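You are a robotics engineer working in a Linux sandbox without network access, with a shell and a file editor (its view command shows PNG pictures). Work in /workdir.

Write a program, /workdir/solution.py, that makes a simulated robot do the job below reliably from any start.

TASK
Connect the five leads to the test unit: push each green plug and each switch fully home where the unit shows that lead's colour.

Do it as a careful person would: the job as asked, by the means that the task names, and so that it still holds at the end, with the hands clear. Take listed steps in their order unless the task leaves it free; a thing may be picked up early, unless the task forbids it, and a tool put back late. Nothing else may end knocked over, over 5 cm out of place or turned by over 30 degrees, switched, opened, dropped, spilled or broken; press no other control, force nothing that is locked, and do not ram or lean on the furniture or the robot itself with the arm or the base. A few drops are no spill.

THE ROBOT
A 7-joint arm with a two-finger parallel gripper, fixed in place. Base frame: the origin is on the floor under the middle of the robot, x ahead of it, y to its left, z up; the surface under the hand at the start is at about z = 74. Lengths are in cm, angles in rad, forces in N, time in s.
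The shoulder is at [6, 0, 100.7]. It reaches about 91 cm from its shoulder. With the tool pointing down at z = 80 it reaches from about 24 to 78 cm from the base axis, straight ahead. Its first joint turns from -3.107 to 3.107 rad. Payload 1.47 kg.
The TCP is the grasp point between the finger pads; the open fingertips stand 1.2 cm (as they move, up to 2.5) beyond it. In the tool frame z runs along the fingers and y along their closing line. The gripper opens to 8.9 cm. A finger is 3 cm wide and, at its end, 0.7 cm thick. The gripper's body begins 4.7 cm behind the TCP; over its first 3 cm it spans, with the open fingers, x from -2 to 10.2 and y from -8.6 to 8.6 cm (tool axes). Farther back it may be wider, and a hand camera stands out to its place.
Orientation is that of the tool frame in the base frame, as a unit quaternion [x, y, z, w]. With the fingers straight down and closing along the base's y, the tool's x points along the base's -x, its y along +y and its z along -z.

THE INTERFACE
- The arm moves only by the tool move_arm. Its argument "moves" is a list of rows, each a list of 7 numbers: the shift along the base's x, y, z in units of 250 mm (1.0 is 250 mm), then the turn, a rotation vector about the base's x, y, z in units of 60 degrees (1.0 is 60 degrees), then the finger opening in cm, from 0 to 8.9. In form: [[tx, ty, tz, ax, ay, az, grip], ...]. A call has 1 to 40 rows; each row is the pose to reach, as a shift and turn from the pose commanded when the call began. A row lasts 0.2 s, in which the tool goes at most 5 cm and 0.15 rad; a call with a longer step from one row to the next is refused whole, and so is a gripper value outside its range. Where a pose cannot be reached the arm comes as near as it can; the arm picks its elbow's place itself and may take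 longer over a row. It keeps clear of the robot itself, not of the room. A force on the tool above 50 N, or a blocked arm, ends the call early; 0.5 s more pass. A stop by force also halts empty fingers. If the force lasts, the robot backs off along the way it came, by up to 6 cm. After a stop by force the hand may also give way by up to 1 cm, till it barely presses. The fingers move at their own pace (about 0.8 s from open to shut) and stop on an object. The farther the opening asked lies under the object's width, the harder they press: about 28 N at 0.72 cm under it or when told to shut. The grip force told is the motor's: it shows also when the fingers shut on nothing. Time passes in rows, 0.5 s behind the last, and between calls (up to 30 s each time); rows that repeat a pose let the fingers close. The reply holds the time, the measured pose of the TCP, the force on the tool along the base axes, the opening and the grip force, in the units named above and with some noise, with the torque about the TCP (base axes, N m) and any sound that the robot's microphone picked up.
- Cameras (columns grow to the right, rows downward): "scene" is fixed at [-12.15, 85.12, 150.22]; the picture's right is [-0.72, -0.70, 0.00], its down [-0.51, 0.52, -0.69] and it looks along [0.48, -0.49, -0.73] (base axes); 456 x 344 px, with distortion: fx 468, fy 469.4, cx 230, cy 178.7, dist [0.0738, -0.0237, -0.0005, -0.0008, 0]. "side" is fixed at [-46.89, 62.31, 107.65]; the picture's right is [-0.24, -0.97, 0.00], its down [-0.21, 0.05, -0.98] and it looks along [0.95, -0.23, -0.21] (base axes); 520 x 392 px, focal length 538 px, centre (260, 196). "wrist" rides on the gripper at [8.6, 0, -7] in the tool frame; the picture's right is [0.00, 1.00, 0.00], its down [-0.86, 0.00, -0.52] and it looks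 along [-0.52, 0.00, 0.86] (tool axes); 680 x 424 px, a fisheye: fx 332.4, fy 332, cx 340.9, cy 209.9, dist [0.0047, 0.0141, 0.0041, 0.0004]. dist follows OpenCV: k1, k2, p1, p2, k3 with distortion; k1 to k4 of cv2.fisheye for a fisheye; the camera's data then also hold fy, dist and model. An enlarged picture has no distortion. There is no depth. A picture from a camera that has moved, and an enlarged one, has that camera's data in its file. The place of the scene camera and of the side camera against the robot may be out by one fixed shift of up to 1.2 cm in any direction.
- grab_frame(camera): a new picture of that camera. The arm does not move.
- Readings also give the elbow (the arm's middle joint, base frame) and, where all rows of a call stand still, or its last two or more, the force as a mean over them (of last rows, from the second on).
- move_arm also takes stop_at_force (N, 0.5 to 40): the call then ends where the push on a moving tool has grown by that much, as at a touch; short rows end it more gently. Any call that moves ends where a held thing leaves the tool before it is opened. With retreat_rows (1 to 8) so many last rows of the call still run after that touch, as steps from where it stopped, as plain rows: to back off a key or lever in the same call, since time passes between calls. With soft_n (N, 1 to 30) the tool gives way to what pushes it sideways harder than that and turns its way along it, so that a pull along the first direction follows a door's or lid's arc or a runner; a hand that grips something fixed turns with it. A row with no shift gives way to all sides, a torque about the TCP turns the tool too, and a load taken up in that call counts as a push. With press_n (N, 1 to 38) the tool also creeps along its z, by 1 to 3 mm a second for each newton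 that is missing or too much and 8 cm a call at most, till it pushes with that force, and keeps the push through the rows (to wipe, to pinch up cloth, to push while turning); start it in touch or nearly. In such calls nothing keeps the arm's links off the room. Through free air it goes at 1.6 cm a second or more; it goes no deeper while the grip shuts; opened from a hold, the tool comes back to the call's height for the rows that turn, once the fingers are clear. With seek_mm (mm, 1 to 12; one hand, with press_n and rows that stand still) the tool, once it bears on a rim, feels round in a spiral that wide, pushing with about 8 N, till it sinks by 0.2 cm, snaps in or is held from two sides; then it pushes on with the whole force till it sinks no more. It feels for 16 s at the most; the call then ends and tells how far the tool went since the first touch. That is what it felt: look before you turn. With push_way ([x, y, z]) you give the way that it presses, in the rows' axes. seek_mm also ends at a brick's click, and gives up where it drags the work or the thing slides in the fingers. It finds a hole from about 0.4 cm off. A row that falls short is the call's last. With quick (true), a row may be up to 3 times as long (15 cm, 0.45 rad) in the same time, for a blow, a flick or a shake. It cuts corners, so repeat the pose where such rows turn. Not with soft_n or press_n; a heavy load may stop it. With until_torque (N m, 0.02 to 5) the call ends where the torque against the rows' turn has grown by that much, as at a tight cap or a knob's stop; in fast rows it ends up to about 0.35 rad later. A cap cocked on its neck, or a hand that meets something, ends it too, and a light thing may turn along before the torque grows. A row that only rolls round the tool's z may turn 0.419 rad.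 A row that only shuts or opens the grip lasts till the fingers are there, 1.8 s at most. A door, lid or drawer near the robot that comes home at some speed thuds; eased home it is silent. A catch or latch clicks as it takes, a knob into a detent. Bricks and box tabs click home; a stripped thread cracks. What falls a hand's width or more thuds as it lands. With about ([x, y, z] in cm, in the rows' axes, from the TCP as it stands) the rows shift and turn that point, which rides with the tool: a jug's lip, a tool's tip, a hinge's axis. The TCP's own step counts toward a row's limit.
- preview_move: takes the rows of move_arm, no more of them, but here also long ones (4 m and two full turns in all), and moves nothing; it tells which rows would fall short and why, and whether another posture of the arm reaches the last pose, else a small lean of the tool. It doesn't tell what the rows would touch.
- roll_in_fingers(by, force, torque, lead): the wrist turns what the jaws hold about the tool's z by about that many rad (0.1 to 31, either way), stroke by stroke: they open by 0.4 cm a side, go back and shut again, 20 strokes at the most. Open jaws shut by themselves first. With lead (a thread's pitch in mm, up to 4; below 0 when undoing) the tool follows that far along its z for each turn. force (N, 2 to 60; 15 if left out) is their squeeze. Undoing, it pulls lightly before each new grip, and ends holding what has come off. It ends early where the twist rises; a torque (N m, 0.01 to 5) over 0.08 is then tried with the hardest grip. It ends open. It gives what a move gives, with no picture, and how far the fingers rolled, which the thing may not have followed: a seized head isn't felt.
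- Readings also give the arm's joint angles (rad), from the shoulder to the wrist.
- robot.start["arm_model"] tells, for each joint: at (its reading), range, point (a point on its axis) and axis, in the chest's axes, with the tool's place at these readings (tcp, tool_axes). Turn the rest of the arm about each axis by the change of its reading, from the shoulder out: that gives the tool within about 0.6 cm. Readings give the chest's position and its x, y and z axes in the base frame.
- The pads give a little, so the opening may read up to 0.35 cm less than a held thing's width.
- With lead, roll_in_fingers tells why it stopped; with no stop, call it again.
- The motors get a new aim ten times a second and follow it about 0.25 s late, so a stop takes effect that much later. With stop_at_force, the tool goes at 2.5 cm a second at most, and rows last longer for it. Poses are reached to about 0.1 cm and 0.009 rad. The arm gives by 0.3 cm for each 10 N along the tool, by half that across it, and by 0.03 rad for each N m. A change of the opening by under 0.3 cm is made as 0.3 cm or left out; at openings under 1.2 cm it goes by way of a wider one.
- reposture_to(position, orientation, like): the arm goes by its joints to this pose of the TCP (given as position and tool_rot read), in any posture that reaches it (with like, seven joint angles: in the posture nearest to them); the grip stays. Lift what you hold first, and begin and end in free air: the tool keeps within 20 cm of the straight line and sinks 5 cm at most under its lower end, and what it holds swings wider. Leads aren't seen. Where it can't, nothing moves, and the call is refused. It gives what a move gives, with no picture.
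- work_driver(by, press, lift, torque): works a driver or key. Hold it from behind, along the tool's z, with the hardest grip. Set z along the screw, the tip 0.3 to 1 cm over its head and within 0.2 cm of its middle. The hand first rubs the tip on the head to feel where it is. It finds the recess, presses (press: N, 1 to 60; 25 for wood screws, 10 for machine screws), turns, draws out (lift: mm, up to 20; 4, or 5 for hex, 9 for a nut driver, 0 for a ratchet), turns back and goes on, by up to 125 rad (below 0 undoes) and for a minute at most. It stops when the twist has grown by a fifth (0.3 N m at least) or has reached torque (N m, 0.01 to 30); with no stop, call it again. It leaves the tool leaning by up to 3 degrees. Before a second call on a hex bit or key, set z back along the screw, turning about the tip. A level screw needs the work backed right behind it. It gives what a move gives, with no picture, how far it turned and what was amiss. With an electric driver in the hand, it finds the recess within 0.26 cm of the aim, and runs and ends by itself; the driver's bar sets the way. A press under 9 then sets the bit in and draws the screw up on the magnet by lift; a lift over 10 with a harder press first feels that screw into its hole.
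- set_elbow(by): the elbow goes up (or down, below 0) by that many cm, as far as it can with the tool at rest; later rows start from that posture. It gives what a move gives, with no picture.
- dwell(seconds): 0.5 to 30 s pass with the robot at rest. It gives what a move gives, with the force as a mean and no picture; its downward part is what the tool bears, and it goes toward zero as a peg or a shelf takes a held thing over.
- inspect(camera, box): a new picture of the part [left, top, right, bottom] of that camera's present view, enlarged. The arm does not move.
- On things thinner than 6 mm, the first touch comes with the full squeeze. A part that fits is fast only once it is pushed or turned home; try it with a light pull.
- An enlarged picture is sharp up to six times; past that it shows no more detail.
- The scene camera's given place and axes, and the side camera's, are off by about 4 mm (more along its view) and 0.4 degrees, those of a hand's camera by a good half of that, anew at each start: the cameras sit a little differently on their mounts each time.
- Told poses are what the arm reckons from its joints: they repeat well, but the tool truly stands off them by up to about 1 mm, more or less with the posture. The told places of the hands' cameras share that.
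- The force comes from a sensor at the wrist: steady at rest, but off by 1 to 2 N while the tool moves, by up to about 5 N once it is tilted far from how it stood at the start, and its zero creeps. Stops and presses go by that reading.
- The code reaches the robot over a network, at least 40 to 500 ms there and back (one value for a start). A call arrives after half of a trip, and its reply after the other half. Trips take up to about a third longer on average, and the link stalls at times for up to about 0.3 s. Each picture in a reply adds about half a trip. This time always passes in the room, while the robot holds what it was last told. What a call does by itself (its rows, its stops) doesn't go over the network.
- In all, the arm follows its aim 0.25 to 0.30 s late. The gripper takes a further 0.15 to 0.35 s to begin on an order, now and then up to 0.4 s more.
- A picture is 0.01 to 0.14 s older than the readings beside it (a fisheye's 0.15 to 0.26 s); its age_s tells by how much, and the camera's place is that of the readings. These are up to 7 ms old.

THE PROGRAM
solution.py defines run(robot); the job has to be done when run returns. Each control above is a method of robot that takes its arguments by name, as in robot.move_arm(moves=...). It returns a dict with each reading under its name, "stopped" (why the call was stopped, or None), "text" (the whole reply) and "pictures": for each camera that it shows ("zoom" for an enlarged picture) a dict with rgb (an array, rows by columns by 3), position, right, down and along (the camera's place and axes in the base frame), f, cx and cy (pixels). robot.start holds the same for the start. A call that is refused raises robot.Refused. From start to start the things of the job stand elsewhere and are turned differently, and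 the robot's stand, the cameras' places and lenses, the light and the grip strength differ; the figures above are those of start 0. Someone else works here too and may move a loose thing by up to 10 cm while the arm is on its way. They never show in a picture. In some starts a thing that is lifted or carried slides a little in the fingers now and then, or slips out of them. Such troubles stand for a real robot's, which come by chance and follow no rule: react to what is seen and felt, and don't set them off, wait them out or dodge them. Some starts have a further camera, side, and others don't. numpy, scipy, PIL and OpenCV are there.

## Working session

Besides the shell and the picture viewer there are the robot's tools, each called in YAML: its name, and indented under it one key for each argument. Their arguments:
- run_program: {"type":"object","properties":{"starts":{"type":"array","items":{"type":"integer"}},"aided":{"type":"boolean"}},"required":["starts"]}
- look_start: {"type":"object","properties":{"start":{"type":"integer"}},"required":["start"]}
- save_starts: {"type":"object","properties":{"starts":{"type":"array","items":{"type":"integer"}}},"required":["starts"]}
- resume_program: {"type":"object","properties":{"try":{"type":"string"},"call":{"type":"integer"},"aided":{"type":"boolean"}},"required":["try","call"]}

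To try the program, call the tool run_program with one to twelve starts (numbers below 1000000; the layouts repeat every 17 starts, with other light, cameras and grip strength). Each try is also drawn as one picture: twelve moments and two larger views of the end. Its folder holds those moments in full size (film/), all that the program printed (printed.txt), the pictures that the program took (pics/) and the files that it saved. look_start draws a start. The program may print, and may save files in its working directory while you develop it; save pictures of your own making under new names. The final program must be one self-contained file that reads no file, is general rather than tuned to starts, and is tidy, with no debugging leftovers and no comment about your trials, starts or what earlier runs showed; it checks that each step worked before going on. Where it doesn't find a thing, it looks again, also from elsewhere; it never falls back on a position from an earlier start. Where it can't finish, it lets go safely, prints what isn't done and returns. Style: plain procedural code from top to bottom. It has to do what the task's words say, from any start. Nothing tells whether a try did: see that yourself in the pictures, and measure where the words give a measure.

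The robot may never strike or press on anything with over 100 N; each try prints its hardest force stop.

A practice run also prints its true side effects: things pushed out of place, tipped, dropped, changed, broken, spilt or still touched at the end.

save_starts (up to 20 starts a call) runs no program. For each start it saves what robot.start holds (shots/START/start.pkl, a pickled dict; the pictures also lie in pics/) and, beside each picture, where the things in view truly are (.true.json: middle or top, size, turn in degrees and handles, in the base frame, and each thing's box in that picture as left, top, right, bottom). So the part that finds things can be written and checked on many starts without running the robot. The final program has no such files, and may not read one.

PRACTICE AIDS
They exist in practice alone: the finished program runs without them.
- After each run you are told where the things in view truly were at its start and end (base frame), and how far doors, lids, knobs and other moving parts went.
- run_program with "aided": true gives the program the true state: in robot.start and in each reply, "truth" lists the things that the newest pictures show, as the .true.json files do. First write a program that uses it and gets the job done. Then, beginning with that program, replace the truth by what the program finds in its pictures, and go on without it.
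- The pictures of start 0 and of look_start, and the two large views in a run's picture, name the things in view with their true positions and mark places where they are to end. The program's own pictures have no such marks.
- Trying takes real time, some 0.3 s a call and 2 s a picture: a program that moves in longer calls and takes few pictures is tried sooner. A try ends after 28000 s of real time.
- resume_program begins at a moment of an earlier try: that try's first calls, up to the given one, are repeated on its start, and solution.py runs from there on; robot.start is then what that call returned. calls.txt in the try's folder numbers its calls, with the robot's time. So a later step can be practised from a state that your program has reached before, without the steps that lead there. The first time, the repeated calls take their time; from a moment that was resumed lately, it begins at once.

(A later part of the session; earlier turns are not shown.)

View /workdir/runs/023_start74/film.png

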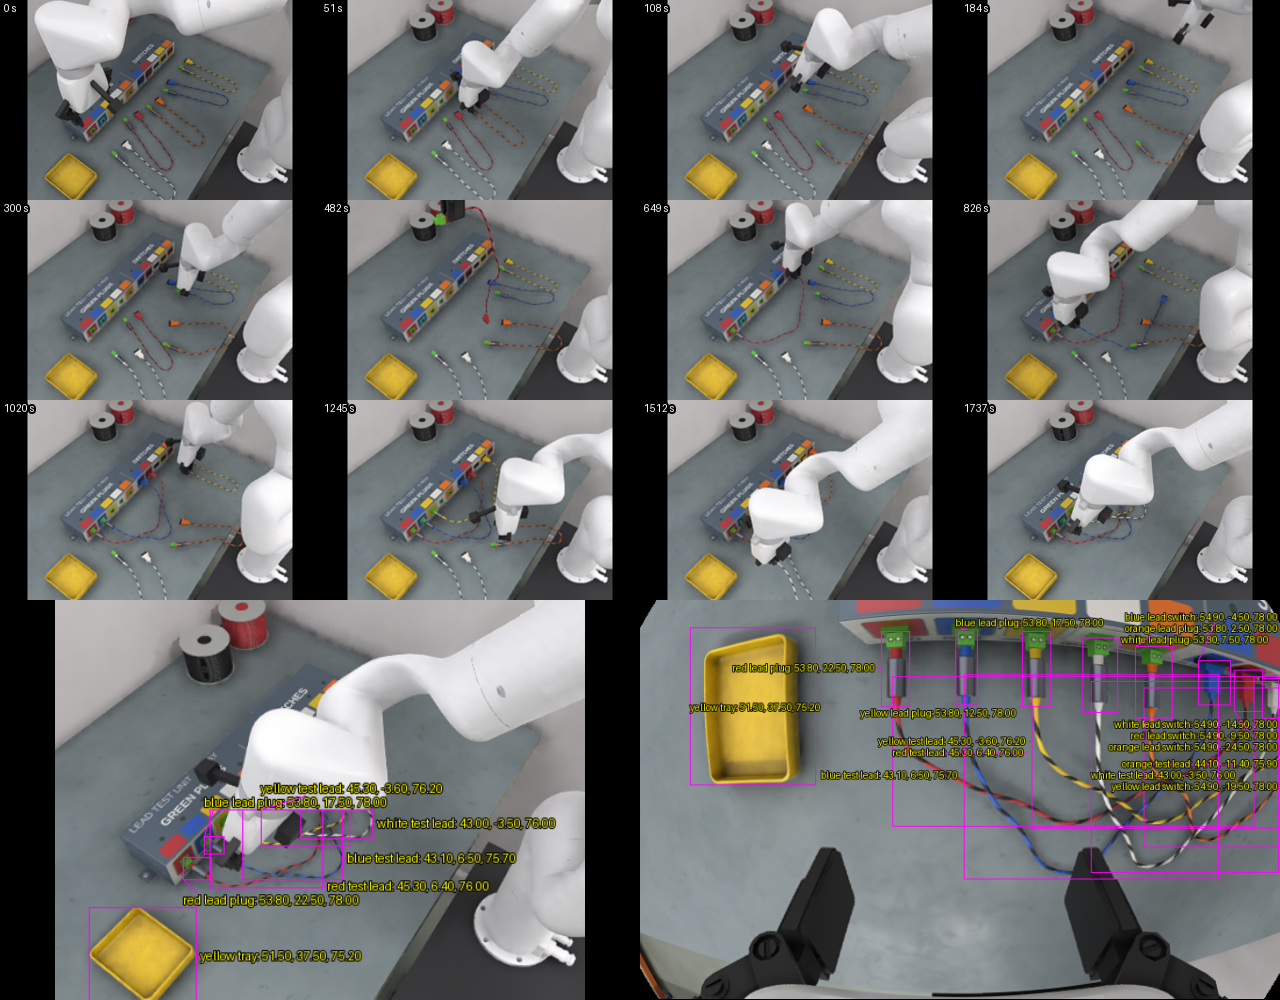

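```bash
cd /workdir; ls; cat build.sh; wc -l src/*; cat src/a_head* src/b_pics*
```

```text
__pycache__
ba.pkl
ba.py
ba2.py
build.sh
dev.py
dims.pkl
ed.py
fing.py
fitlib.py
lg.sh
lib0.py
mont.py
pics
runs
shots
sm.sh
solution.py
src
src_014
src_016
src_019
src_023
start0
t_all.py
t_c.py
t_cal.py
t_cal2.py
t_fk.py
t_g.py
t_h.py
t_k.py
t_l.py
t_m.py
t_r.py
t_s.py
t_t.py
t_unit.py
t_v.py
t_w.py
t_x.py
tmp
top.py
tri.py
util.py
#!/bin/bash
cd /workdir/src
for f in a_head b_pics c_model d_arm e_unit f_chart g_find h_plan i_act x_dev "$@"; do sed -e :a -e '/^\n*$/{$d;N;ba' -e '}' $f.py; echo; echo; done > ../solution.py
cd ..; python3 -m py_compile solution.py
  114 src/a_head.py
   53 src/b_pics.py
  172 src/c_model.py
  175 src/c_param.py
  107 src/d_arm.py
  142 src/e_unit.py
  158 src/f_chart.py
  155 src/g_find.py
  190 src/h_plan.py
  323 src/i_act.py
   76 src/x_aided.py
   28 src/x_base.py
   56 src/x_dev.py
   62 src/x_ins.py
   38 src/x_peel.py
   29 src/x_post.py
   23 src/x_roll.py
  106 src/x_run2.py
    2 src/x_say.py
 2009 total
"""Connect the five leads to the test unit.

Lengths are in cm. A pose is a 4 x 4 matrix. A connector's frame has its origin at the tip of the nose, x pointing
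the way it is pushed and z up. The unit's frame has its origin midway between the sockets' mouths, x pointing into
the unit, y to the left and z up. The hand works with its camera on the side of the connector's nose.
"""
import collections
import itertools
import math

import cv2
import numpy as np
from scipy.spatial import ConvexHull
from scipy.spatial.transform import Rotation

COLOURS = ('red', 'orange', 'yellow', 'blue', 'white')
PAINT = {'red': (168, 56, 60), 'orange': (222, 110, 43), 'yellow': (205, 170, 45), 'blue': (52, 88, 174),
         'white': (206, 204, 196), 'green': (80, 165, 42), 'black': (48, 48, 48), 'hole': (20, 20, 20),
         'steel': (72, 70, 80), 'metal': (135, 130, 120), 'table': (105, 112, 112), 'top': (88, 98, 112)}

SURFACE = 74.0
SOCKET_HEIGHT = 4.0
SOCKET_PLACES = (23.5, 18.5, 13.5, 8.5, 3.5, -3.5, -8.5, -13.5, -18.5, -23.5)
LABEL_AT = (2.18, 2.99)
LABEL_SIZE = (2.678, 4.273)
FULL_OPENING = 8.9
WORK_OPENING = 2.8
BODY_OPENING = 2.6
CABLE_OPENING = 1.5
FINGER_REACH = 2.55
TRAVEL_HEIGHT = 11.0
CARRY_HEIGHT = 6.5
GRIP_HEIGHT = 0.36
MOST_PITCH = 0.3
MOST_ROLL = 0.4
NEAREST = 29.0
ARM_LENGTH = 62.5
WRIST_OFFSET = (7.6, 24.7)
CABLE_LENGTH = 45.0
HANGING_LENGTH = 43.2
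CABLE_GAP = 2.0
WORK_AREA = (-30, 32)
TABLE_EDGE = -35.5
WALL = -44.0
SURVEY_SPOTS = ((-6.5, 19), (-6.5, 0), (-6.5, -19))
SEARCH_SPOTS = ((-10, 33), (-24, 22), (-6.5, 19), (-6.5, 0), (-24, 0), (-6.5, -19), (-24, -22), (-12, -31))
LEAST_DEPTH = 0.6
MOST_PULL = 3.5
MOST_TRIES = 10
MOST_STEPS = 50

SHADES = COLOURS + ('green', 'dark', 'table', 'unseen')
CHART_CORNER = np.array([-44.0, -48.0])
CHART_STEP = 0.1
CHART_SHAPE = (520, 960)
CHART_LEVEL = 0.7 - SOCKET_HEIGHT
# Pitches and rolls in which a connector may come to rest
TILTS = ((0, 0), (0, 1.57), (0, -1.57), (0, 3.14), (-0.35, 0), (-0.7, 0), (-1.05, 0), (0.35, 0), (0, 0.8), (0, -0.8),
         (-0.6, 0.6), (-0.6, -0.6))

# grip: the TCP's place along the connector; depth: how far the nose goes into its socket; lying: its axis's height on the table
KINDS = {'plug': {'grip': -3.6, 'width': 1.41, 'depth': 0.75, 'length': 6.08, 'lying': 0.7},
         'switch': {'grip': -3.45, 'width': 1.61, 'depth': 0.75, 'length': 4.04, 'lying': 0.5}}


# Poses

def pose(at=(0, 0, 0), yaw=0.0, pitch=0.0, roll=0.0):
    """A pose from its place and angles; a positive pitch raises the x axis."""
    T = np.eye(4)
    T[:3, :3] = Rotation.from_euler('ZYX', [yaw, -pitch, roll]).as_matrix()
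    T[:3, 3] = at
    return T


def angles(T):
    yaw, pitch, roll = Rotation.from_matrix(T[:3, :3]).as_euler('ZYX')
    return yaw, -pitch, roll


def wrapped(angle):
    return (angle + math.pi) % (2 * math.pi) - math.pi


def heading(yaw):
    return np.array([math.cos(yaw), math.sin(yaw)])


def apply(T, points):
    return np.asarray(points, float) @ T[:3, :3].T + T[:3, 3]


def inverse(T):
    return np.linalg.inv(T)


def hand(at, yaw=0.0, pitch=0.0, roll=0.0):
    """The pose of a tool that points down, with its camera on the side that yaw points to."""
    return pose(at, yaw, pitch, roll) @ np.diag([1.0, -1.0, -1.0, 1.0])


def tool_pose(reading):
    T = np.eye(4)
    T[:3, :3] = Rotation.from_quat(reading['tool_rot']).as_matrix()
    T[:3, 3] = reading['position']
    return T


def camera_pose(picture):
    T = np.eye(4)
    T[:3] = np.array([picture[key] for key in ('right', 'down', 'along', 'position')], float).T
    return T


# Pictures

def make_view(picture, mount=np.eye(4)):
    """A picture with its camera's pose, corrected by the mount's error."""
    view = {key: picture.get(key) for key in ('rgb', 'f', 'fy', 'cx', 'cy', 'dist', 'model')}
    view['pose'] = camera_pose(picture) @ mount
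    return view


def project(view, points):
    x, y, z = np.moveaxis(apply(inverse(view['pose']), points), -1, 0)
    k = view['dist']
    if view['model'] == 'fisheye':
        r = np.hypot(x, y) + 1e-12
        t = np.minimum(np.arctan2(r, z), 1.6)
        s = t * (1 + k[0] * t ** 2 + k[1] * t ** 4 + k[2] * t ** 6 + k[3] * t ** 8) / r
        a, b = x * s, y * s
    else:
        a, b = x / np.maximum(z, 1e-3), y / np.maximum(z, 1e-3)
        if k is not None:
            r2 = np.minimum(a * a + b * b, 1.0)
            s = 1 + k[0] * r2 + k[1] * r2 * r2
            a, b = a * s, b * s
    return np.stack([view['f'] * a + view['cx'], (view['fy'] or view['f']) * b + view['cy']], -1)


def in_picture(view, pixels, margin=2):
    height, width = view['rgb'].shape[:2]
    return ((pixels > margin) & (pixels < [width - 1 - margin, height - 1 - margin])).all(-1)


def sample(image, pixels):
    pixels = np.clip(pixels, -1e4, 1e4).astype(np.float32)
    return cv2.remap(image, pixels[..., 0], pixels[..., 1], cv2.INTER_LINEAR, borderMode=cv2.BORDER_REPLICATE)


def grid(xs, ys, z, step):
    x, y = np.meshgrid(np.arange(*xs, step), np.arange(*ys, step), indexing='ij')
    return np.stack([x, y, np.full(x.shape, float(z))], -1)


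def features(rgb):
    """Brightness and two measures of hue that don't depend on it."""
    r, g, b = np.moveaxis(np.asarray(rgb, np.float32), -1, 0)
    peak = np.maximum(np.maximum(r, g), b) + 20
    return np.stack([0.45 * np.log(peak / 130), (r - g) / peak, ((r + g) / 2 - b) / peak], -1)


def balance(rgb, ground):
    """Scales the colours so that the given ground colour becomes that of the table."""
    return np.asarray(rgb, np.float32) * np.float32(np.array(PAINT['table']) / np.maximum(ground, 10))
```

```bash
cd /workdir; cat src/c_model* src/d_arm*
```

```text
# Solid models: lists of convex parts. A part without paint only hides what lies behind it.

def solid(paint, corners):
    """The convex hull of some corners, with its faces and its edges."""
    hull = ConvexHull(corners)
    edges = {tuple(sorted(set(hull.simplices[i]) & set(hull.simplices[j])))
             for i, around in enumerate(hull.neighbors) for j in around
             if hull.equations[i, :3] @ hull.equations[j, :3] < 0.99999}
    faces = np.unique(hull.equations.round(7), axis=0)
    return {'paint': paint, 'corners': corners, 'edges': np.array(sorted(edges)), 'faces': faces}


def block(paint, xs, width, height, bevel=0.0, at=(0, 0)):
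    """A box around the x axis with bevelled edges."""
    half = np.array([xs[1] - xs[0], width, height]) / 2
    signs = np.array(list(itertools.product((-1, 1), repeat=3)))
    corners = np.vstack([signs * (half - bevel * (1 - axis)) for axis in np.eye(3)[:3 if bevel else 1]])
    return solid(paint, corners + (np.mean(xs), *at))


def circle(count=20):
    t = np.arange(count) * 2 * np.pi / count
    return np.c_[np.cos(t), np.sin(t)]


def rod(paint, *sections):
    """A round part around the x axis, from pairs of x and radius."""
    return solid(paint, np.vstack([np.insert(radius * circle(), 0, x, 1) for x, radius in sections]))


def decal(paint, outline, z):
    return solid(paint, np.vstack([np.insert(outline, 2, level, 1) for level in (z - 0.004, z)]))


def connector_model(kind, colour, sleeve='steel'):
    if kind == 'plug':
        parts = [block('green', (-0.9, 0), 1.012, 0.919, 0.074),
                 block('green', (-1.892, -0.798), 1.2, 1.4, 0.046),
                 rod(colour, (-2.7, 0.38), (-1.75, 0.425)),
                 rod(sleeve, (-5.536, 0.62), (-5.466, 0.686), (-2.758, 0.686), (-2.688, 0.62)),
                 rod(colour, (-6.076, 0.259), (-5.35, 0.466))]
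        for side in (-1, 1):
            screw = (-1.343, side * 0.26)
            parts += [block('hole', (-0.01, 0.005), 0.261, 0.327, at=(side * 0.262, -0.055)),
                      decal('hole', 0.195 * circle(10) + screw, 0.712),
                      decal('white', 0.137 * circle(10) + screw, 0.716)]
    else:
        parts = [block('black', (-0.9, -0.063), 2.056, 0.659, 0.051),
                 block('metal', (-0.2, 0), 1.729, 0.41),
                 block(colour, (-1.534, -0.828), 2.394, 0.984, 0.078),
                 block(colour, (-3.416, -1.1), 1.589, 0.963, 0.158),
                 rod(colour, (-4.035, 0.259), (-3.25, 0.466))]
        parts += [decal('hole', 0.119 * circle(10) + (-0.611, side * 0.479), 0.335) for side in (-1, 1)]
    tail = -KINDS[kind]['length']
    return parts + [rod(None, (tail - 2, 0.22), (tail, 0.22))]


def finger_model(opening):
    parts = []
    for side in (-1, 1):
        inner = 0.03 + side * opening / 2
        parts += [block('black', (-1.5, 1.5), 0.632, 1.6, at=(inner + side * 0.499, 0.347)),
                  block('black', (-1.385, 1.385), 0.183, 1.6, at=(inner + side * 0.092, 0.282)),
                  block(None, (-1.55, 1.55), 0.9, 3.0, at=(inner + side * 0.41, -1.95))]
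    return parts


def label_model(colours, places):
    outline = np.vstack([0.35 * circle(12) + np.multiply(corner, np.array(LABEL_SIZE) / 2 - 0.35)
                         for corner in itertools.product((-1, 1), repeat=2)])
    return [decal(colour, outline + (LABEL_AT[0], y), LABEL_AT[1]) for colour, y in zip(colours, places)]


UNIT_BODY = block(None, (0.2, 14), 56, 7, at=(0, -0.5))
OPEN_FINGERS = [solid(None, np.array([(x, side * y, z) for x in (-1.8, 1.8)
                                      for y, z in ((4.2, 1.4), (5.5, 1.4), (8.0, -2.5), (8.6, -6), (4.2, -6))]))
                for side in (-1, 1)]


def cast(parts, eye, rays):
    """The part that each ray meets first (-1 for none), and how many ray lengths away."""
    nearest, which = np.full(len(rays), np.inf), np.full(len(rays), -1)
    for k, part in enumerate(parts):
        slope = rays @ part['faces'][:, :3].T
        t = -(part['faces'] @ (*eye, 1)) / np.where(np.abs(slope) < 1e-12, 1e-12, slope)
        enter, leave = np.where(slope < 0, t, -np.inf).max(1), np.where(slope >= 0, t, np.inf).min(1)
        hit = (enter < leave) & (enter > 0) & (enter < nearest)
        nearest[hit], which[hit] = enter[hit], k
    return which, nearest


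def visible_edges(parts, eye, ground, step=0.08):
    """Points on the edges that show from the eye, the way across each edge, and the change of colour that way."""
    a, b = np.concatenate([part['corners'][part['edges'].T] for part in parts if part['paint']], 1)
    length = np.linalg.norm(b - a, axis=1)
    count = np.where(length < 0.02, 0, np.maximum(1, np.round(length / step))).astype(int)
    edge = np.repeat(np.arange(len(a)), count)
    share = (np.arange(len(edge)) - np.repeat(np.cumsum(count) - count, count) + 0.5) / count[edge]
    points = a[edge] + share[:, None] * (b - a)[edge]
    rays = points - eye
    across = np.cross(rays, (b - a)[edge])
    across /= np.linalg.norm(across, axis=1)[:, None] + 1e-9
    (one, t_one), (other, t_other) = (cast(parts, eye, rays + shift * across) for shift in (0.002, -0.002))
    looks = features([PAINT.get(part['paint'], [np.nan] * 3) for part in parts] + [PAINT[ground]])
    change = np.nan_to_num(looks[one] - looks[other])
    in_front = np.abs(np.minimum(t_one, t_other) - 1) * np.linalg.norm(rays, axis=1) < 0.03
    shown = in_front & (np.linalg.norm(change, axis=1) > 0.08)
    return points[shown], across[shown], change[shown]


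def edge_profiles(view, parts, place, ground, reach):
    """How much of the expected change of colour the picture shows at each distance across each edge."""
    if 'features' not in view:
        view['features'] = cv2.GaussianBlur(features(view['rgb']), (0, 0), 1.0)
    eye = apply(inverse(place), view['pose'][:3, 3])
    points, across, change = visible_edges(parts, eye, ground)
    inside = in_picture(view, project(view, apply(place, points)), 4)
    points, across, change = points[inside], across[inside], change[inside]
    if len(points) < 10:
        return None
    pixel = np.linalg.norm(points - eye, axis=1).mean() / view['f']
    half = max(1, round(max(0.025, reach / 10) / pixel))
    steps = math.ceil(reach / pixel) + 1
    distances = np.arange(-steps - half, steps + half + 1) * pixel
    lines = points[:, None] + distances[None, :, None] * across[:, None]
    seen = sample(view['features'], project(view, apply(place, lines)))
    wanted = change / (change ** 2).sum(1)[:, None]
    strength = np.einsum('nsk,nk->ns', seen[:, 2 * half:] - seen[:, :-2 * half], wanted)
    return points, across, distances[half:-half], strength


def shift_onto_edges(view, parts, place, reach, ground='table'):
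    """Slides a model on the level to where its edges suit the picture best."""
    profiles = edge_profiles(view, parts, place, ground, 1.5 * reach)
    if profiles is None:
        return place
    _, across, distances, strength = profiles
    shifts = grid((-reach, reach), (-reach, reach), 0, reach / 15).reshape(-1, 3) @ place[:3, :3]
    index = np.round((across @ shifts.T - distances[0]) / (distances[1] - distances[0])).astype(int)
    score = np.take_along_axis(np.clip(strength, 0, 0.5), np.clip(index, 0, len(distances) - 1), 1).sum(0)
    return place @ pose(shifts[np.argmax(score)])


def fit(view, parts, start, spread, reaches, ground='table', pivot=(0, 0, 0)):
    """Moves a model till its edges lie on the picture's. Returns its pose and the share of its edges that were found.

    spread tells how far it may be from start: along its x, y, z, and turned about those axes through the pivot.
    """
    stiffness = 1 / np.square(spread)
    moved, place, share = np.zeros(6), start, 0.0
    for reach in reaches:
        profiles = edge_profiles(view, parts, place, ground, reach)
        if profiles is None:
            return start, 0.0
        points, across, distances, strength = profiles
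        rows = np.arange(len(points))
        k = 1 + np.argmax((strength * (1 - 0.6 * (distances / distances[-1]) ** 2))[:, 1:-1], 1)
        before, peak, after = strength[rows, k - 1], strength[rows, k], strength[rows, k + 1]
        between = np.clip(0.5 * (after - before) / np.maximum(2 * peak - before - after, 1e-6), -0.7, 0.7)
        pixel = distances[1] - distances[0]
        error = distances[k] + between * pixel
        weight = np.clip(peak / 0.25, 0, 1) / (1 + (2.5 * error / reach) ** 2) ** 2
        jacobian = np.c_[across, np.cross(points - pivot, across)]
        weighted = jacobian.T * weight / (0.03 + reach / 3) ** 2
        moved += np.linalg.solve(weighted @ jacobian + np.diag(stiffness), weighted @ error - stiffness * moved)
        change = pose(moved[:3] + pivot)
        change[:3, :3] = Rotation.from_rotvec(moved[3:]).as_matrix()
        place = start @ change @ pose(-np.array(pivot, float))
        share = np.mean((peak > 0.12) & (np.abs(error) < max(0.05, pixel)))
    return place, share


# The arm

def rows_to(job, target, step, hold):
    now = tool_pose(job['reading'])
    shift = target[:3, 3] - now[:3, 3]
    turn = Rotation.from_matrix(target[:3, :3] @ now[:3, :3].T).as_rotvec()
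    count = max(min(math.ceil(np.linalg.norm(shift) / step), 36 - hold), math.ceil(np.linalg.norm(turn) / 0.12), 1)
    shares = [k / count for k in range(1, count + 1)] + [1.0] * hold
    return [[*map(float, shift * s / 25), *map(float, turn * s / (math.pi / 3)), job['opening']] for s in shares]


def move(job, target, step=3.5, hold=1, **options):
    """Moves the tool in a straight line. Returns False if the move was stopped on the way."""
    job['reading'] = job['robot'].move_arm(moves=rows_to(job, target, step, hold), **options)
    return job['reading']['stopped'] is None


def here(job):
    return tool_pose(job['reading'])


def distance_to(job, target):
    return np.linalg.norm(target[:3, 3] - here(job)[:3, 3])


def move_exactly(job, target):
    for _ in range(3):
        move(job, target)
        if distance_to(job, target) < 0.04:
            break
    return distance_to(job, target) < 0.3


def set_opening(job, opening):
    job['opening'] = opening
    move(job, here(job), hold=4)


def rise(job, height=TRAVEL_HEIGHT, step=2.5):
    missing = job['table'] + height - here(job)[2, 3]
    if missing > 0.3:
        move(job, pose((0, 0, missing)) @ here(job), step, hold=0)


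def look(job, at=None, size=0.0):
    """A picture from the hand's camera: all of it, or enlarged to show size cm around a point."""
    if at is None:
        picture = job['robot'].grab_frame(camera='wrist')['pictures']['wrist']
    else:
        lens = dict(job['lens'], pose=here(job) @ job['camera'] @ job['mount'])
        half = min(lens['f'] * size / np.linalg.norm(at - lens['pose'][:3, 3]), 200)
        middle = np.clip(project(lens, at), half, np.array(lens['rgb'].shape[1::-1]) - half)
        box = [int(round(v)) for v in (*(middle - half), *(middle + half))]
        picture = job['robot'].inspect(camera='wrist', box=box)['pictures']['zoom']
    return make_view(picture, job['mount'])


def hand_for_view(job, point, height, yaw, pitch=0.3):
    """The tool's pose that puts the camera at a height straight above a point."""
    tool = hand((0, 0, 0), yaw, pitch)
    return pose(np.array(point) + (0, 0, height) - (tool @ job['camera'])[:3, 3]) @ tool


def room_from_wall(job, tool):
    """How far the hand and its camera are from the wall on the right."""
    tool = inverse(job['unit']) @ tool
    return tool[1, 3] - WALL - 9.5 + 2.5 * min(tool[1, 0], 0)


def wrist_from_shoulder(job, tool):
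    return apply(tool, (0, 0, -WRIST_OFFSET[1])) - job['shoulder']


def within_reach(job, tool):
    """A pose of the downward tool, moved off the wall, toward the shoulder or away from the base as far as needed."""
    tool = pose(job['unit'][:3, 1] * max(-room_from_wall(job, tool), 0)) @ tool
    *out, up = wrist_from_shoulder(job, tool)
    farthest = WRIST_OFFSET[0] + math.sqrt(ARM_LENGTH ** 2 - up ** 2)
    place = tool[:2, 3] - np.array(out) * max(1 - farthest / np.linalg.norm(out), 0)
    return pose((*(place * max(1, NEAREST / np.linalg.norm(place)) - tool[:2, 3]), 0)) @ tool


def straighten(job):
    """Brings the elbow back up between shoulder and wrist, clear of the wall and of the joints' limits. Needs free air."""
    tool, joints = here(job), job['reading']['joint angles']
    x, y, _ = wrist_from_shoulder(job, tool)
    azimuth = math.atan2(y, x)
    if max(abs(joints[0] - azimuth), abs(joints[2])) < 0.45 and joints[3] > 0.5:
        return
    like = [azimuth, min(joints[1], 0.3), 0.0, max(joints[3], 1.0), 0.0, joints[5], wrapped(azimuth - math.atan2(tool[1, 0], tool[0, 0]))]
    try:
        job['reading'] = job['robot'].reposture_to(position=job['reading']['position'], orientation=job['reading']['tool_rot'], like=like)
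    except job['robot'].Refused:
        job['reading'] = job['robot'].set_elbow(by=10)
    debug('    straighten', np.array(joints), np.array(job['reading']['joint angles']), distance_to(job, tool))


def go_over(job, target):
    """Takes the hand to a pose high over the table, turning it the way that leaves the wrist room."""
    roll = job['reading']['joint angles'][6]
    if abs(roll) > 1.0 and abs(roll + angles(inverse(here(job)) @ target)[0]) > 2.8:
        move(job, here(job) @ pose(yaw=-roll), hold=0)
    for _ in range(2):
        move(job, target, hold=2)
        straighten(job)
        if distance_to(job, target) < 1:
            break
```

```bash
cd /workdir; cat src/e_unit.py src/f_chart.py
```

```text
# Finding the unit and the camera's true place

def nearest_hue(looks, names):
    hues = features([PAINT[name] for name in names])[:, 1:]
    return np.argmax(looks[..., 1:] @ (hues / np.linalg.norm(hues, axis=1)[:, None]).T, -1)


def label_spots(view):
    """The middles of all spots of strong colour that have a label's size, taken to lie at the labels' height."""
    points = grid((-40, 100), (-100, 100), SURFACE + SOCKET_HEIGHT + LABEL_AT[1], 0.25)
    pixels = project(view, points)
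    seen = in_picture(view, pixels)
    if not seen.any():
        return []
    rgb = sample(view['rgb'], pixels)
    looks = features(balance(rgb, np.median(rgb[seen], 0)))
    hue = nearest_hue(looks, ('red', 'orange', 'yellow', 'blue', 'green'))
    strong = seen & (np.hypot(looks[..., 1], looks[..., 2]) > 0.3)
    spots = []
    for k in range(4):
        mask = cv2.morphologyEx((strong & (hue == k)).astype(np.uint8), cv2.MORPH_OPEN,
                                cv2.getStructuringElement(cv2.MORPH_ELLIPSE, (7, 7)))
        _, _, stats, middles = cv2.connectedComponentsWithStats(mask)
        spots += [points[0, 0, :2] + 0.25 * middle[::-1]
                  for middle, area in zip(middles[1:], stats[1:, 4] / 16) if 6 < area < 20]
    return spots


def rough_unit(view):
    """The unit's pose from its row of labels, or None if too few of them show."""
    spots = np.array(label_spots(view)).reshape(-1, 2)
    places = np.array(SOCKET_PLACES)
    best, unit = 5.5, None
    for one, other in itertools.permutations(spots, 2):
        span = np.linalg.norm(one - other)
        left = (one - other) / max(span, 1e-6)
        ahead = np.array([left[1], -left[0]])
        if span < 12 or ahead @ one < 0:
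            continue
        for a, b in itertools.combinations(places, 2):
            if abs(a - b - span) > 1.2:
                continue
            middle = (one + other) / 2 - left * (a + b) / 2
            gaps = np.linalg.norm(spots - (middle + places[:, None] * left)[:, None], axis=2).min(1)
            score = np.clip(1.5 - gaps, 0, 1).sum() - 0.01 * np.minimum(gaps, 1.5).sum()
            if score > best:
                best = score
                unit = pose((*(middle - ahead * LABEL_AT[0]), SURFACE + SOCKET_HEIGHT), math.atan2(ahead[1], ahead[0]))
    return unit


def search_unit(job):
    for picture in job['robot'].start['pictures'].values():
        unit = rough_unit(make_view(picture))
        if unit is not None:
            return unit
    for azimuth in (0.4, 1.0, -0.3, -0.9):
        go_over(job, pose(yaw=azimuth) @ hand((45, 0, SURFACE + 32), 0, 0.5))
        for camera in ('wrist', 'scene'):
            unit = rough_unit(make_view(job['robot'].grab_frame(camera=camera)['pictures'][camera]))
            if unit is not None:
                return unit
    return None


def calibrate_camera(job, view):
    """Finds how the hand's camera sits on its mount from the open fingertips in its picture."""
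    told = view['pose'] @ inverse(job['mount'])
    tool = told @ inverse(job['camera'])
    view = dict(view, pose=told)
    parts = finger_model(job['reading']['gripper_width'])
    starts = [shift_onto_edges(view, parts, pose(told[:3, 2] * nearer) @ tool, 0.8) for nearer in (-0.6, -0.2, 0.2, 0.6)]
    seen, share = max((fit(view, parts, start, (0.6, 0.6, 0.6, 0.004, 0.004, 0.004), (0.4, 0.3, 0.2, 0.1, 0.06, 0.06),
                           pivot=job['camera'][:3, 3]) for start in starts), key=lambda result: result[1])
    if share > 0.7:
        job['mount'] = inverse(told) @ tool @ inverse(seen) @ told
    return share > 0.7


def table_colour(job, view):
    """The usual colour of the table in a picture, taken where the unit doesn't hide it."""
    points = apply(job['unit'], grid((-32, -3), (-36, 36), -SOCKET_HEIGHT, 0.4))
    pixels = project(view, points)
    seen = in_picture(view, pixels)
    return np.median(sample(view['rgb'], pixels)[seen], 0) if seen.sum() > 20 else np.median(view['rgb'], (0, 1))


def paint_at(job, view, points, names):
    """Which of some paints a picture shows at some points."""
    seen = np.median(sample(view['rgb'], project(view, points)).reshape(-1, 3), 0)
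    gaps = features(balance(seen, table_colour(job, view))) - features([PAINT[name] for name in names])
    return names[np.argmin(np.linalg.norm(gaps, axis=1))]


def read_labels(job, view):
    x, z = LABEL_AT
    return [paint_at(job, view, apply(job['unit'], grid((x - 0.6, x + 0.6), (y - 1, y + 1), z, 0.2)), COLOURS)
            for y in SOCKET_PLACES]


def green_side(job, view):
    """Which half of the row has the green sockets: 1 for the left, -1 for the right."""
    ground = table_colour(job, view)
    green = 0
    for y in SOCKET_PLACES:
        points = apply(job['unit'] @ pose((0, y, 0), pitch=math.pi / 2), grid((-1, 1), (-1.2, 1.2), 0, 0.1))
        looks = features(balance(sample(view['rgb'], project(view, points)), ground))
        green += np.sign(y) * np.mean(np.linalg.norm(looks[..., 1:] - features(PAINT['green'])[1:], axis=-1) < 0.2)
    return np.sign(green)


def survey_unit(job):
    """Measures the unit and lists its sockets by kind and colour. Returns False if it can't be made out."""
    job['unit'] = search_unit(job)
    if job['unit'] is None:
        return False
    yaw = angles(job['unit'])[0]
    go_over(job, hand_for_view(job, apply(job['unit'], (-7, 0, 0)), 26, yaw, 0.4))
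    set_opening(job, FULL_OPENING)
    for aside, height in ((0, 0), (3, 2), (-3, 4)):
        move(job, hand_for_view(job, apply(job['unit'], (-7, aside, 0)), 26 + height, yaw, 0.4))
        view = look(job)
        if not calibrate_camera(job, view):
            continue
        view = look(job)
        unit = rough_unit(view)
        if unit is None:
            continue
        job['unit'] = unit
        colours = read_labels(job, view)
        unit, share = fit(view, label_model(colours, SOCKET_PLACES), unit, (1, 1, 1, 1e-4, 1e-4, 0.05),
                          (0.8, 0.6, 0.4, 0.3, 0.2, 0.2), 'top')
        job['unit'] = unit
        side = green_side(job, view)
        sockets = {('plug' if y * side > 0 else 'switch', colour): y for colour, y in zip(colours, SOCKET_PLACES)}
        debug('unit', unit[:3, 3], math.degrees(angles(unit)[0]), share, colours, side, job['mount'][:3, 3])
        if share > 0.5 and len(sockets) == len(SOCKET_PLACES):
            job.update(sockets=sockets, labels=label_model(colours, SOCKET_PLACES), table=unit[2, 3] - SOCKET_HEIGHT, yaw=angles(unit)[0])
            return True
    return False


# Charts: what a picture shows at each place of the table, as seen from above in the unit's frame

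def cells(points):
    """The column and row in a chart of points in the unit's frame."""
    return (np.asarray(points)[..., 1::-1] - CHART_CORNER[::-1]) / CHART_STEP


def chart_points():
    return np.dstack([CHART_CORNER + CHART_STEP * np.moveaxis(np.indices(CHART_SHAPE), 0, -1), np.full(CHART_SHAPE, CHART_LEVEL)])


def read_chart(chart, points):
    column, row = np.moveaxis(np.round(cells(points)).astype(int), -1, 0)
    return chart[np.clip(row, 0, chart.shape[0] - 1), np.clip(column, 0, chart.shape[1] - 1)]


def shadow(parts, place, eye):
    """The cells of a chart that a model hides from the eye."""
    mask = np.zeros(CHART_SHAPE, np.uint8)
    for part in parts:
        rays = apply(place, part['corners']) - eye
        outline = cells(eye + rays * (CHART_LEVEL - eye[2]) / np.minimum(rays[:, 2:], -1.0))
        cv2.fillConvexPoly(mask, cv2.convexHull(np.round(outline).astype(np.int32)), 1)
    return mask > 0


def disc(radius):
    size = 2 * round(radius / CHART_STEP) + 1
    return cv2.getStructuringElement(cv2.MORPH_ELLIPSE, (size, size))


def grown(mask, radius):
    return cv2.dilate(mask.astype(np.uint8), disc(radius)) > 0


def cleaned(mask):
    return cv2.morphologyEx(mask.astype(np.uint8), cv2.MORPH_OPEN, np.ones((3, 3))) > 0


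def distances_from(mask):
    return np.minimum(CHART_STEP * cv2.distanceTransform((~mask).astype(np.uint8), cv2.DIST_L2, 5), 100)


def eye_of(job, view):
    return apply(inverse(job['unit']), view['pose'][:3, 3])


def make_chart(job, view):
    """For each cell, the index in SHADES of what the picture shows there."""
    pixels = project(view, apply(job['unit'], chart_points()))
    eye = eye_of(job, view)
    tool = inverse(job['unit']) @ view['pose'] @ inverse(job['camera'] @ job['mount'])
    seen = in_picture(view, pixels) & ~shadow([UNIT_BODY], np.eye(4), eye) & ~shadow(OPEN_FINGERS, tool, eye)
    rgb = balance(sample(view['rgb'], pixels), table_colour(job, view))
    rgb[~seen] = PAINT['table']
    looks = cv2.GaussianBlur(features(rgb), (0, 0), 0.6)
    around = features(cv2.medianBlur(np.clip(rgb, 0, 255).astype(np.uint8), 45))
    lighter = looks[..., 0] - around[..., 0]
    chart = np.full(CHART_SHAPE, SHADES.index('table'), np.uint8)
    chart[lighter < -0.15] = SHADES.index('dark')
    chart[lighter > 0.06] = SHADES.index('white')
    names = ('red', 'orange', 'yellow', 'blue', 'green')
    hue = looks[..., 1:] - features(PAINT['table'])[1:]
    coloured = np.linalg.norm(hue, axis=-1) > 0.2
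    chart[coloured] = np.array([SHADES.index(name) for name in names])[nearest_hue(looks[coloured], names)]
    large_things = np.linalg.norm(around[..., 1:] - features(PAINT['table'])[1:], axis=-1) > 0.3
    chart[~seen | grown(cv2.erode(large_things.astype(np.uint8), disc(1.2)), 2.6)] = SHADES.index('unseen')
    return chart


def patch(xs, ys):
    """Points that fill a rectangle and its mirror image."""
    x, y = np.meshgrid(*(np.linspace(*span, 2 + int((span[1] - span[0]) / 0.3)) for span in (xs, ys)))
    return np.c_[np.r_[x.flat, x.flat], np.r_[y.flat, -y.ravel()]]


def turned(points, yaw):
    """Points in the plane, turned by each of some angles."""
    c, s = np.cos(yaw)[..., None], np.sin(yaw)[..., None]
    return np.stack([c * points[:, 0] - s * points[:, 1], s * points[:, 0] + c * points[:, 1]], -1)


def cell_places(mask, every=2):
    return CHART_CORNER + CHART_STEP * every * np.argwhere(mask[::every, ::every])


def shows(chart, *shades):
    return np.isin(chart, [SHADES.index(shade) for shade in shades])


def likeness(chart, end, seeds, anchor, yaws):
    """How much a chart looks like a connector (0 to 1) that has its anchor at each of some seeds, at each of some yaws."""
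    lead = shows(chart, end[1])
    if end[0] == 'plug':
        core = shows(chart, 'green')
        marks = [(core, patch((-0.9, -0.2), (0.1, 0.35)), 1), (core, patch((-1.75, -1.0), (0.45, 0.5)), 0.5),
                 (lead, patch((-2.55, -2.15), (0.05, 0.25)), 2), (lead, patch((-6.1, -5.7), (0.0, 0.15)), 1.5),
                 (shows(chart, 'white', 'dark', 'table'), patch((-5.1, -3.1), (0.1, 0.4)), 0.5)]
        beside = patch((0.4, 0.5), (0.1, 0.4))
    else:
        core = lead
        marks = [(shows(chart, 'dark'), patch((-0.6, -0.25), (0.15, 0.8)), 1), (lead, patch((-1.35, -1.0), (0.6, 1.05)), 1.5),
                 (lead, patch((-3.2, -1.2), (0.15, 0.65)), 2), (lead, patch((-4.1, -3.5), (0.0, 0.12)), 0.5)]
        beside = np.vstack([patch((-4.6, -2.2), (1.3, 1.4)), patch((-5.2, -4.0), (0.7, 0.9)), patch((-0.4, -0.1), (0.2, 1.0))])

    def share(mask, points):
        return read_chart(mask, seeds[:, None, None] + turned(points - (anchor, 0), yaws)).mean(-1)

    score = np.average([share(mask, points) for mask, points, _ in marks], 0, [weight for _, _, weight in marks])
    return score - 0.6 * share(core, beside)


def spot_connector(chart, end, where):
    """The pose in the unit's frame at which a chart looks most like a connector, and how much.

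    All plugs have the same green head, so one that suits another lead's colour better is marked down.
    """
    kind, colour = end
    core, anchor = (shows(chart, 'green'), -0.9) if kind == 'plug' else (shows(chart, colour), -1.9)
    seeds = cell_places((cv2.blur(core.astype(np.float32), (9, 9)) > 0.55) & where)
    if not len(seeds):
        return None, 0.0
    yaws = np.arange(48) * 2 * np.pi / 48
    score = likeness(chart, end, seeds, anchor, yaws)
    if kind == 'plug':
        rivals = np.max([likeness(chart, (kind, other), seeds, anchor, yaws).max(1) for other in COLOURS if other != colour], 0)
        near = np.linalg.norm(seeds[:, None] - seeds, axis=2) < 0.7
        score -= np.maximum((near * rivals).max(1) - (near * score.max(1)).max(1), 0)[:, None]
    seed, k = np.unravel_index(np.argmax(score), score.shape)
    return pose((*seeds[seed], KINDS[kind]['lying'] - SOCKET_HEIGHT), yaws[k]) @ pose((-anchor, 0, 0)), score[seed, k]


def around_point(point, radius):
    mask = np.zeros(CHART_SHAPE, np.uint8)
    return cv2.circle(mask, [int(v) for v in cells(point)], round(radius / CHART_STEP), 1, -1) > 0


def along_line(points, radius):
    mask = np.zeros(CHART_SHAPE, np.uint8)
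    return grown(cv2.polylines(mask, [np.round(cells(points)).astype(np.int32)], False, 1), radius)


def trace_cable(chart, colour, tail, steps):
    """Follows a lead's cable backward from a connector's tail. Returns points 0.5 cm apart."""
    worth = shows(chart, colour) + 0.3 * shows(chart, 'dark') + 0.15 * shows(chart, *COLOURS)
    worth = cv2.GaussianBlur(worth.astype(np.float32), (0, 0), 1.5)
    bends = np.linspace(-0.36, 0.36, 7)
    paths, headings, scores = tail[None, None, :2, 3], np.array([angles(tail)[0] + math.pi]), np.zeros(1)
    for _ in range(steps):
        parent = np.repeat(np.arange(len(paths)), len(bends))
        headings = (headings[:, None] + bends).ravel()
        points = paths[parent, -1] + 0.5 * np.c_[np.cos(headings), np.sin(headings)]
        scores = (scores[:, None] - 2.0 * bends ** 2).ravel() + read_chart(worth, points)
        order = np.argsort(-scores)
        _, first = np.unique(np.round(np.c_[points, headings][order] / 0.12), axis=0, return_index=True)
        keep = order[np.sort(first)[:150]]
        paths, headings, scores = np.concatenate([paths[parent[keep]], points[keep, None]], 1), headings[keep], scores[keep]
    return paths[0]
```

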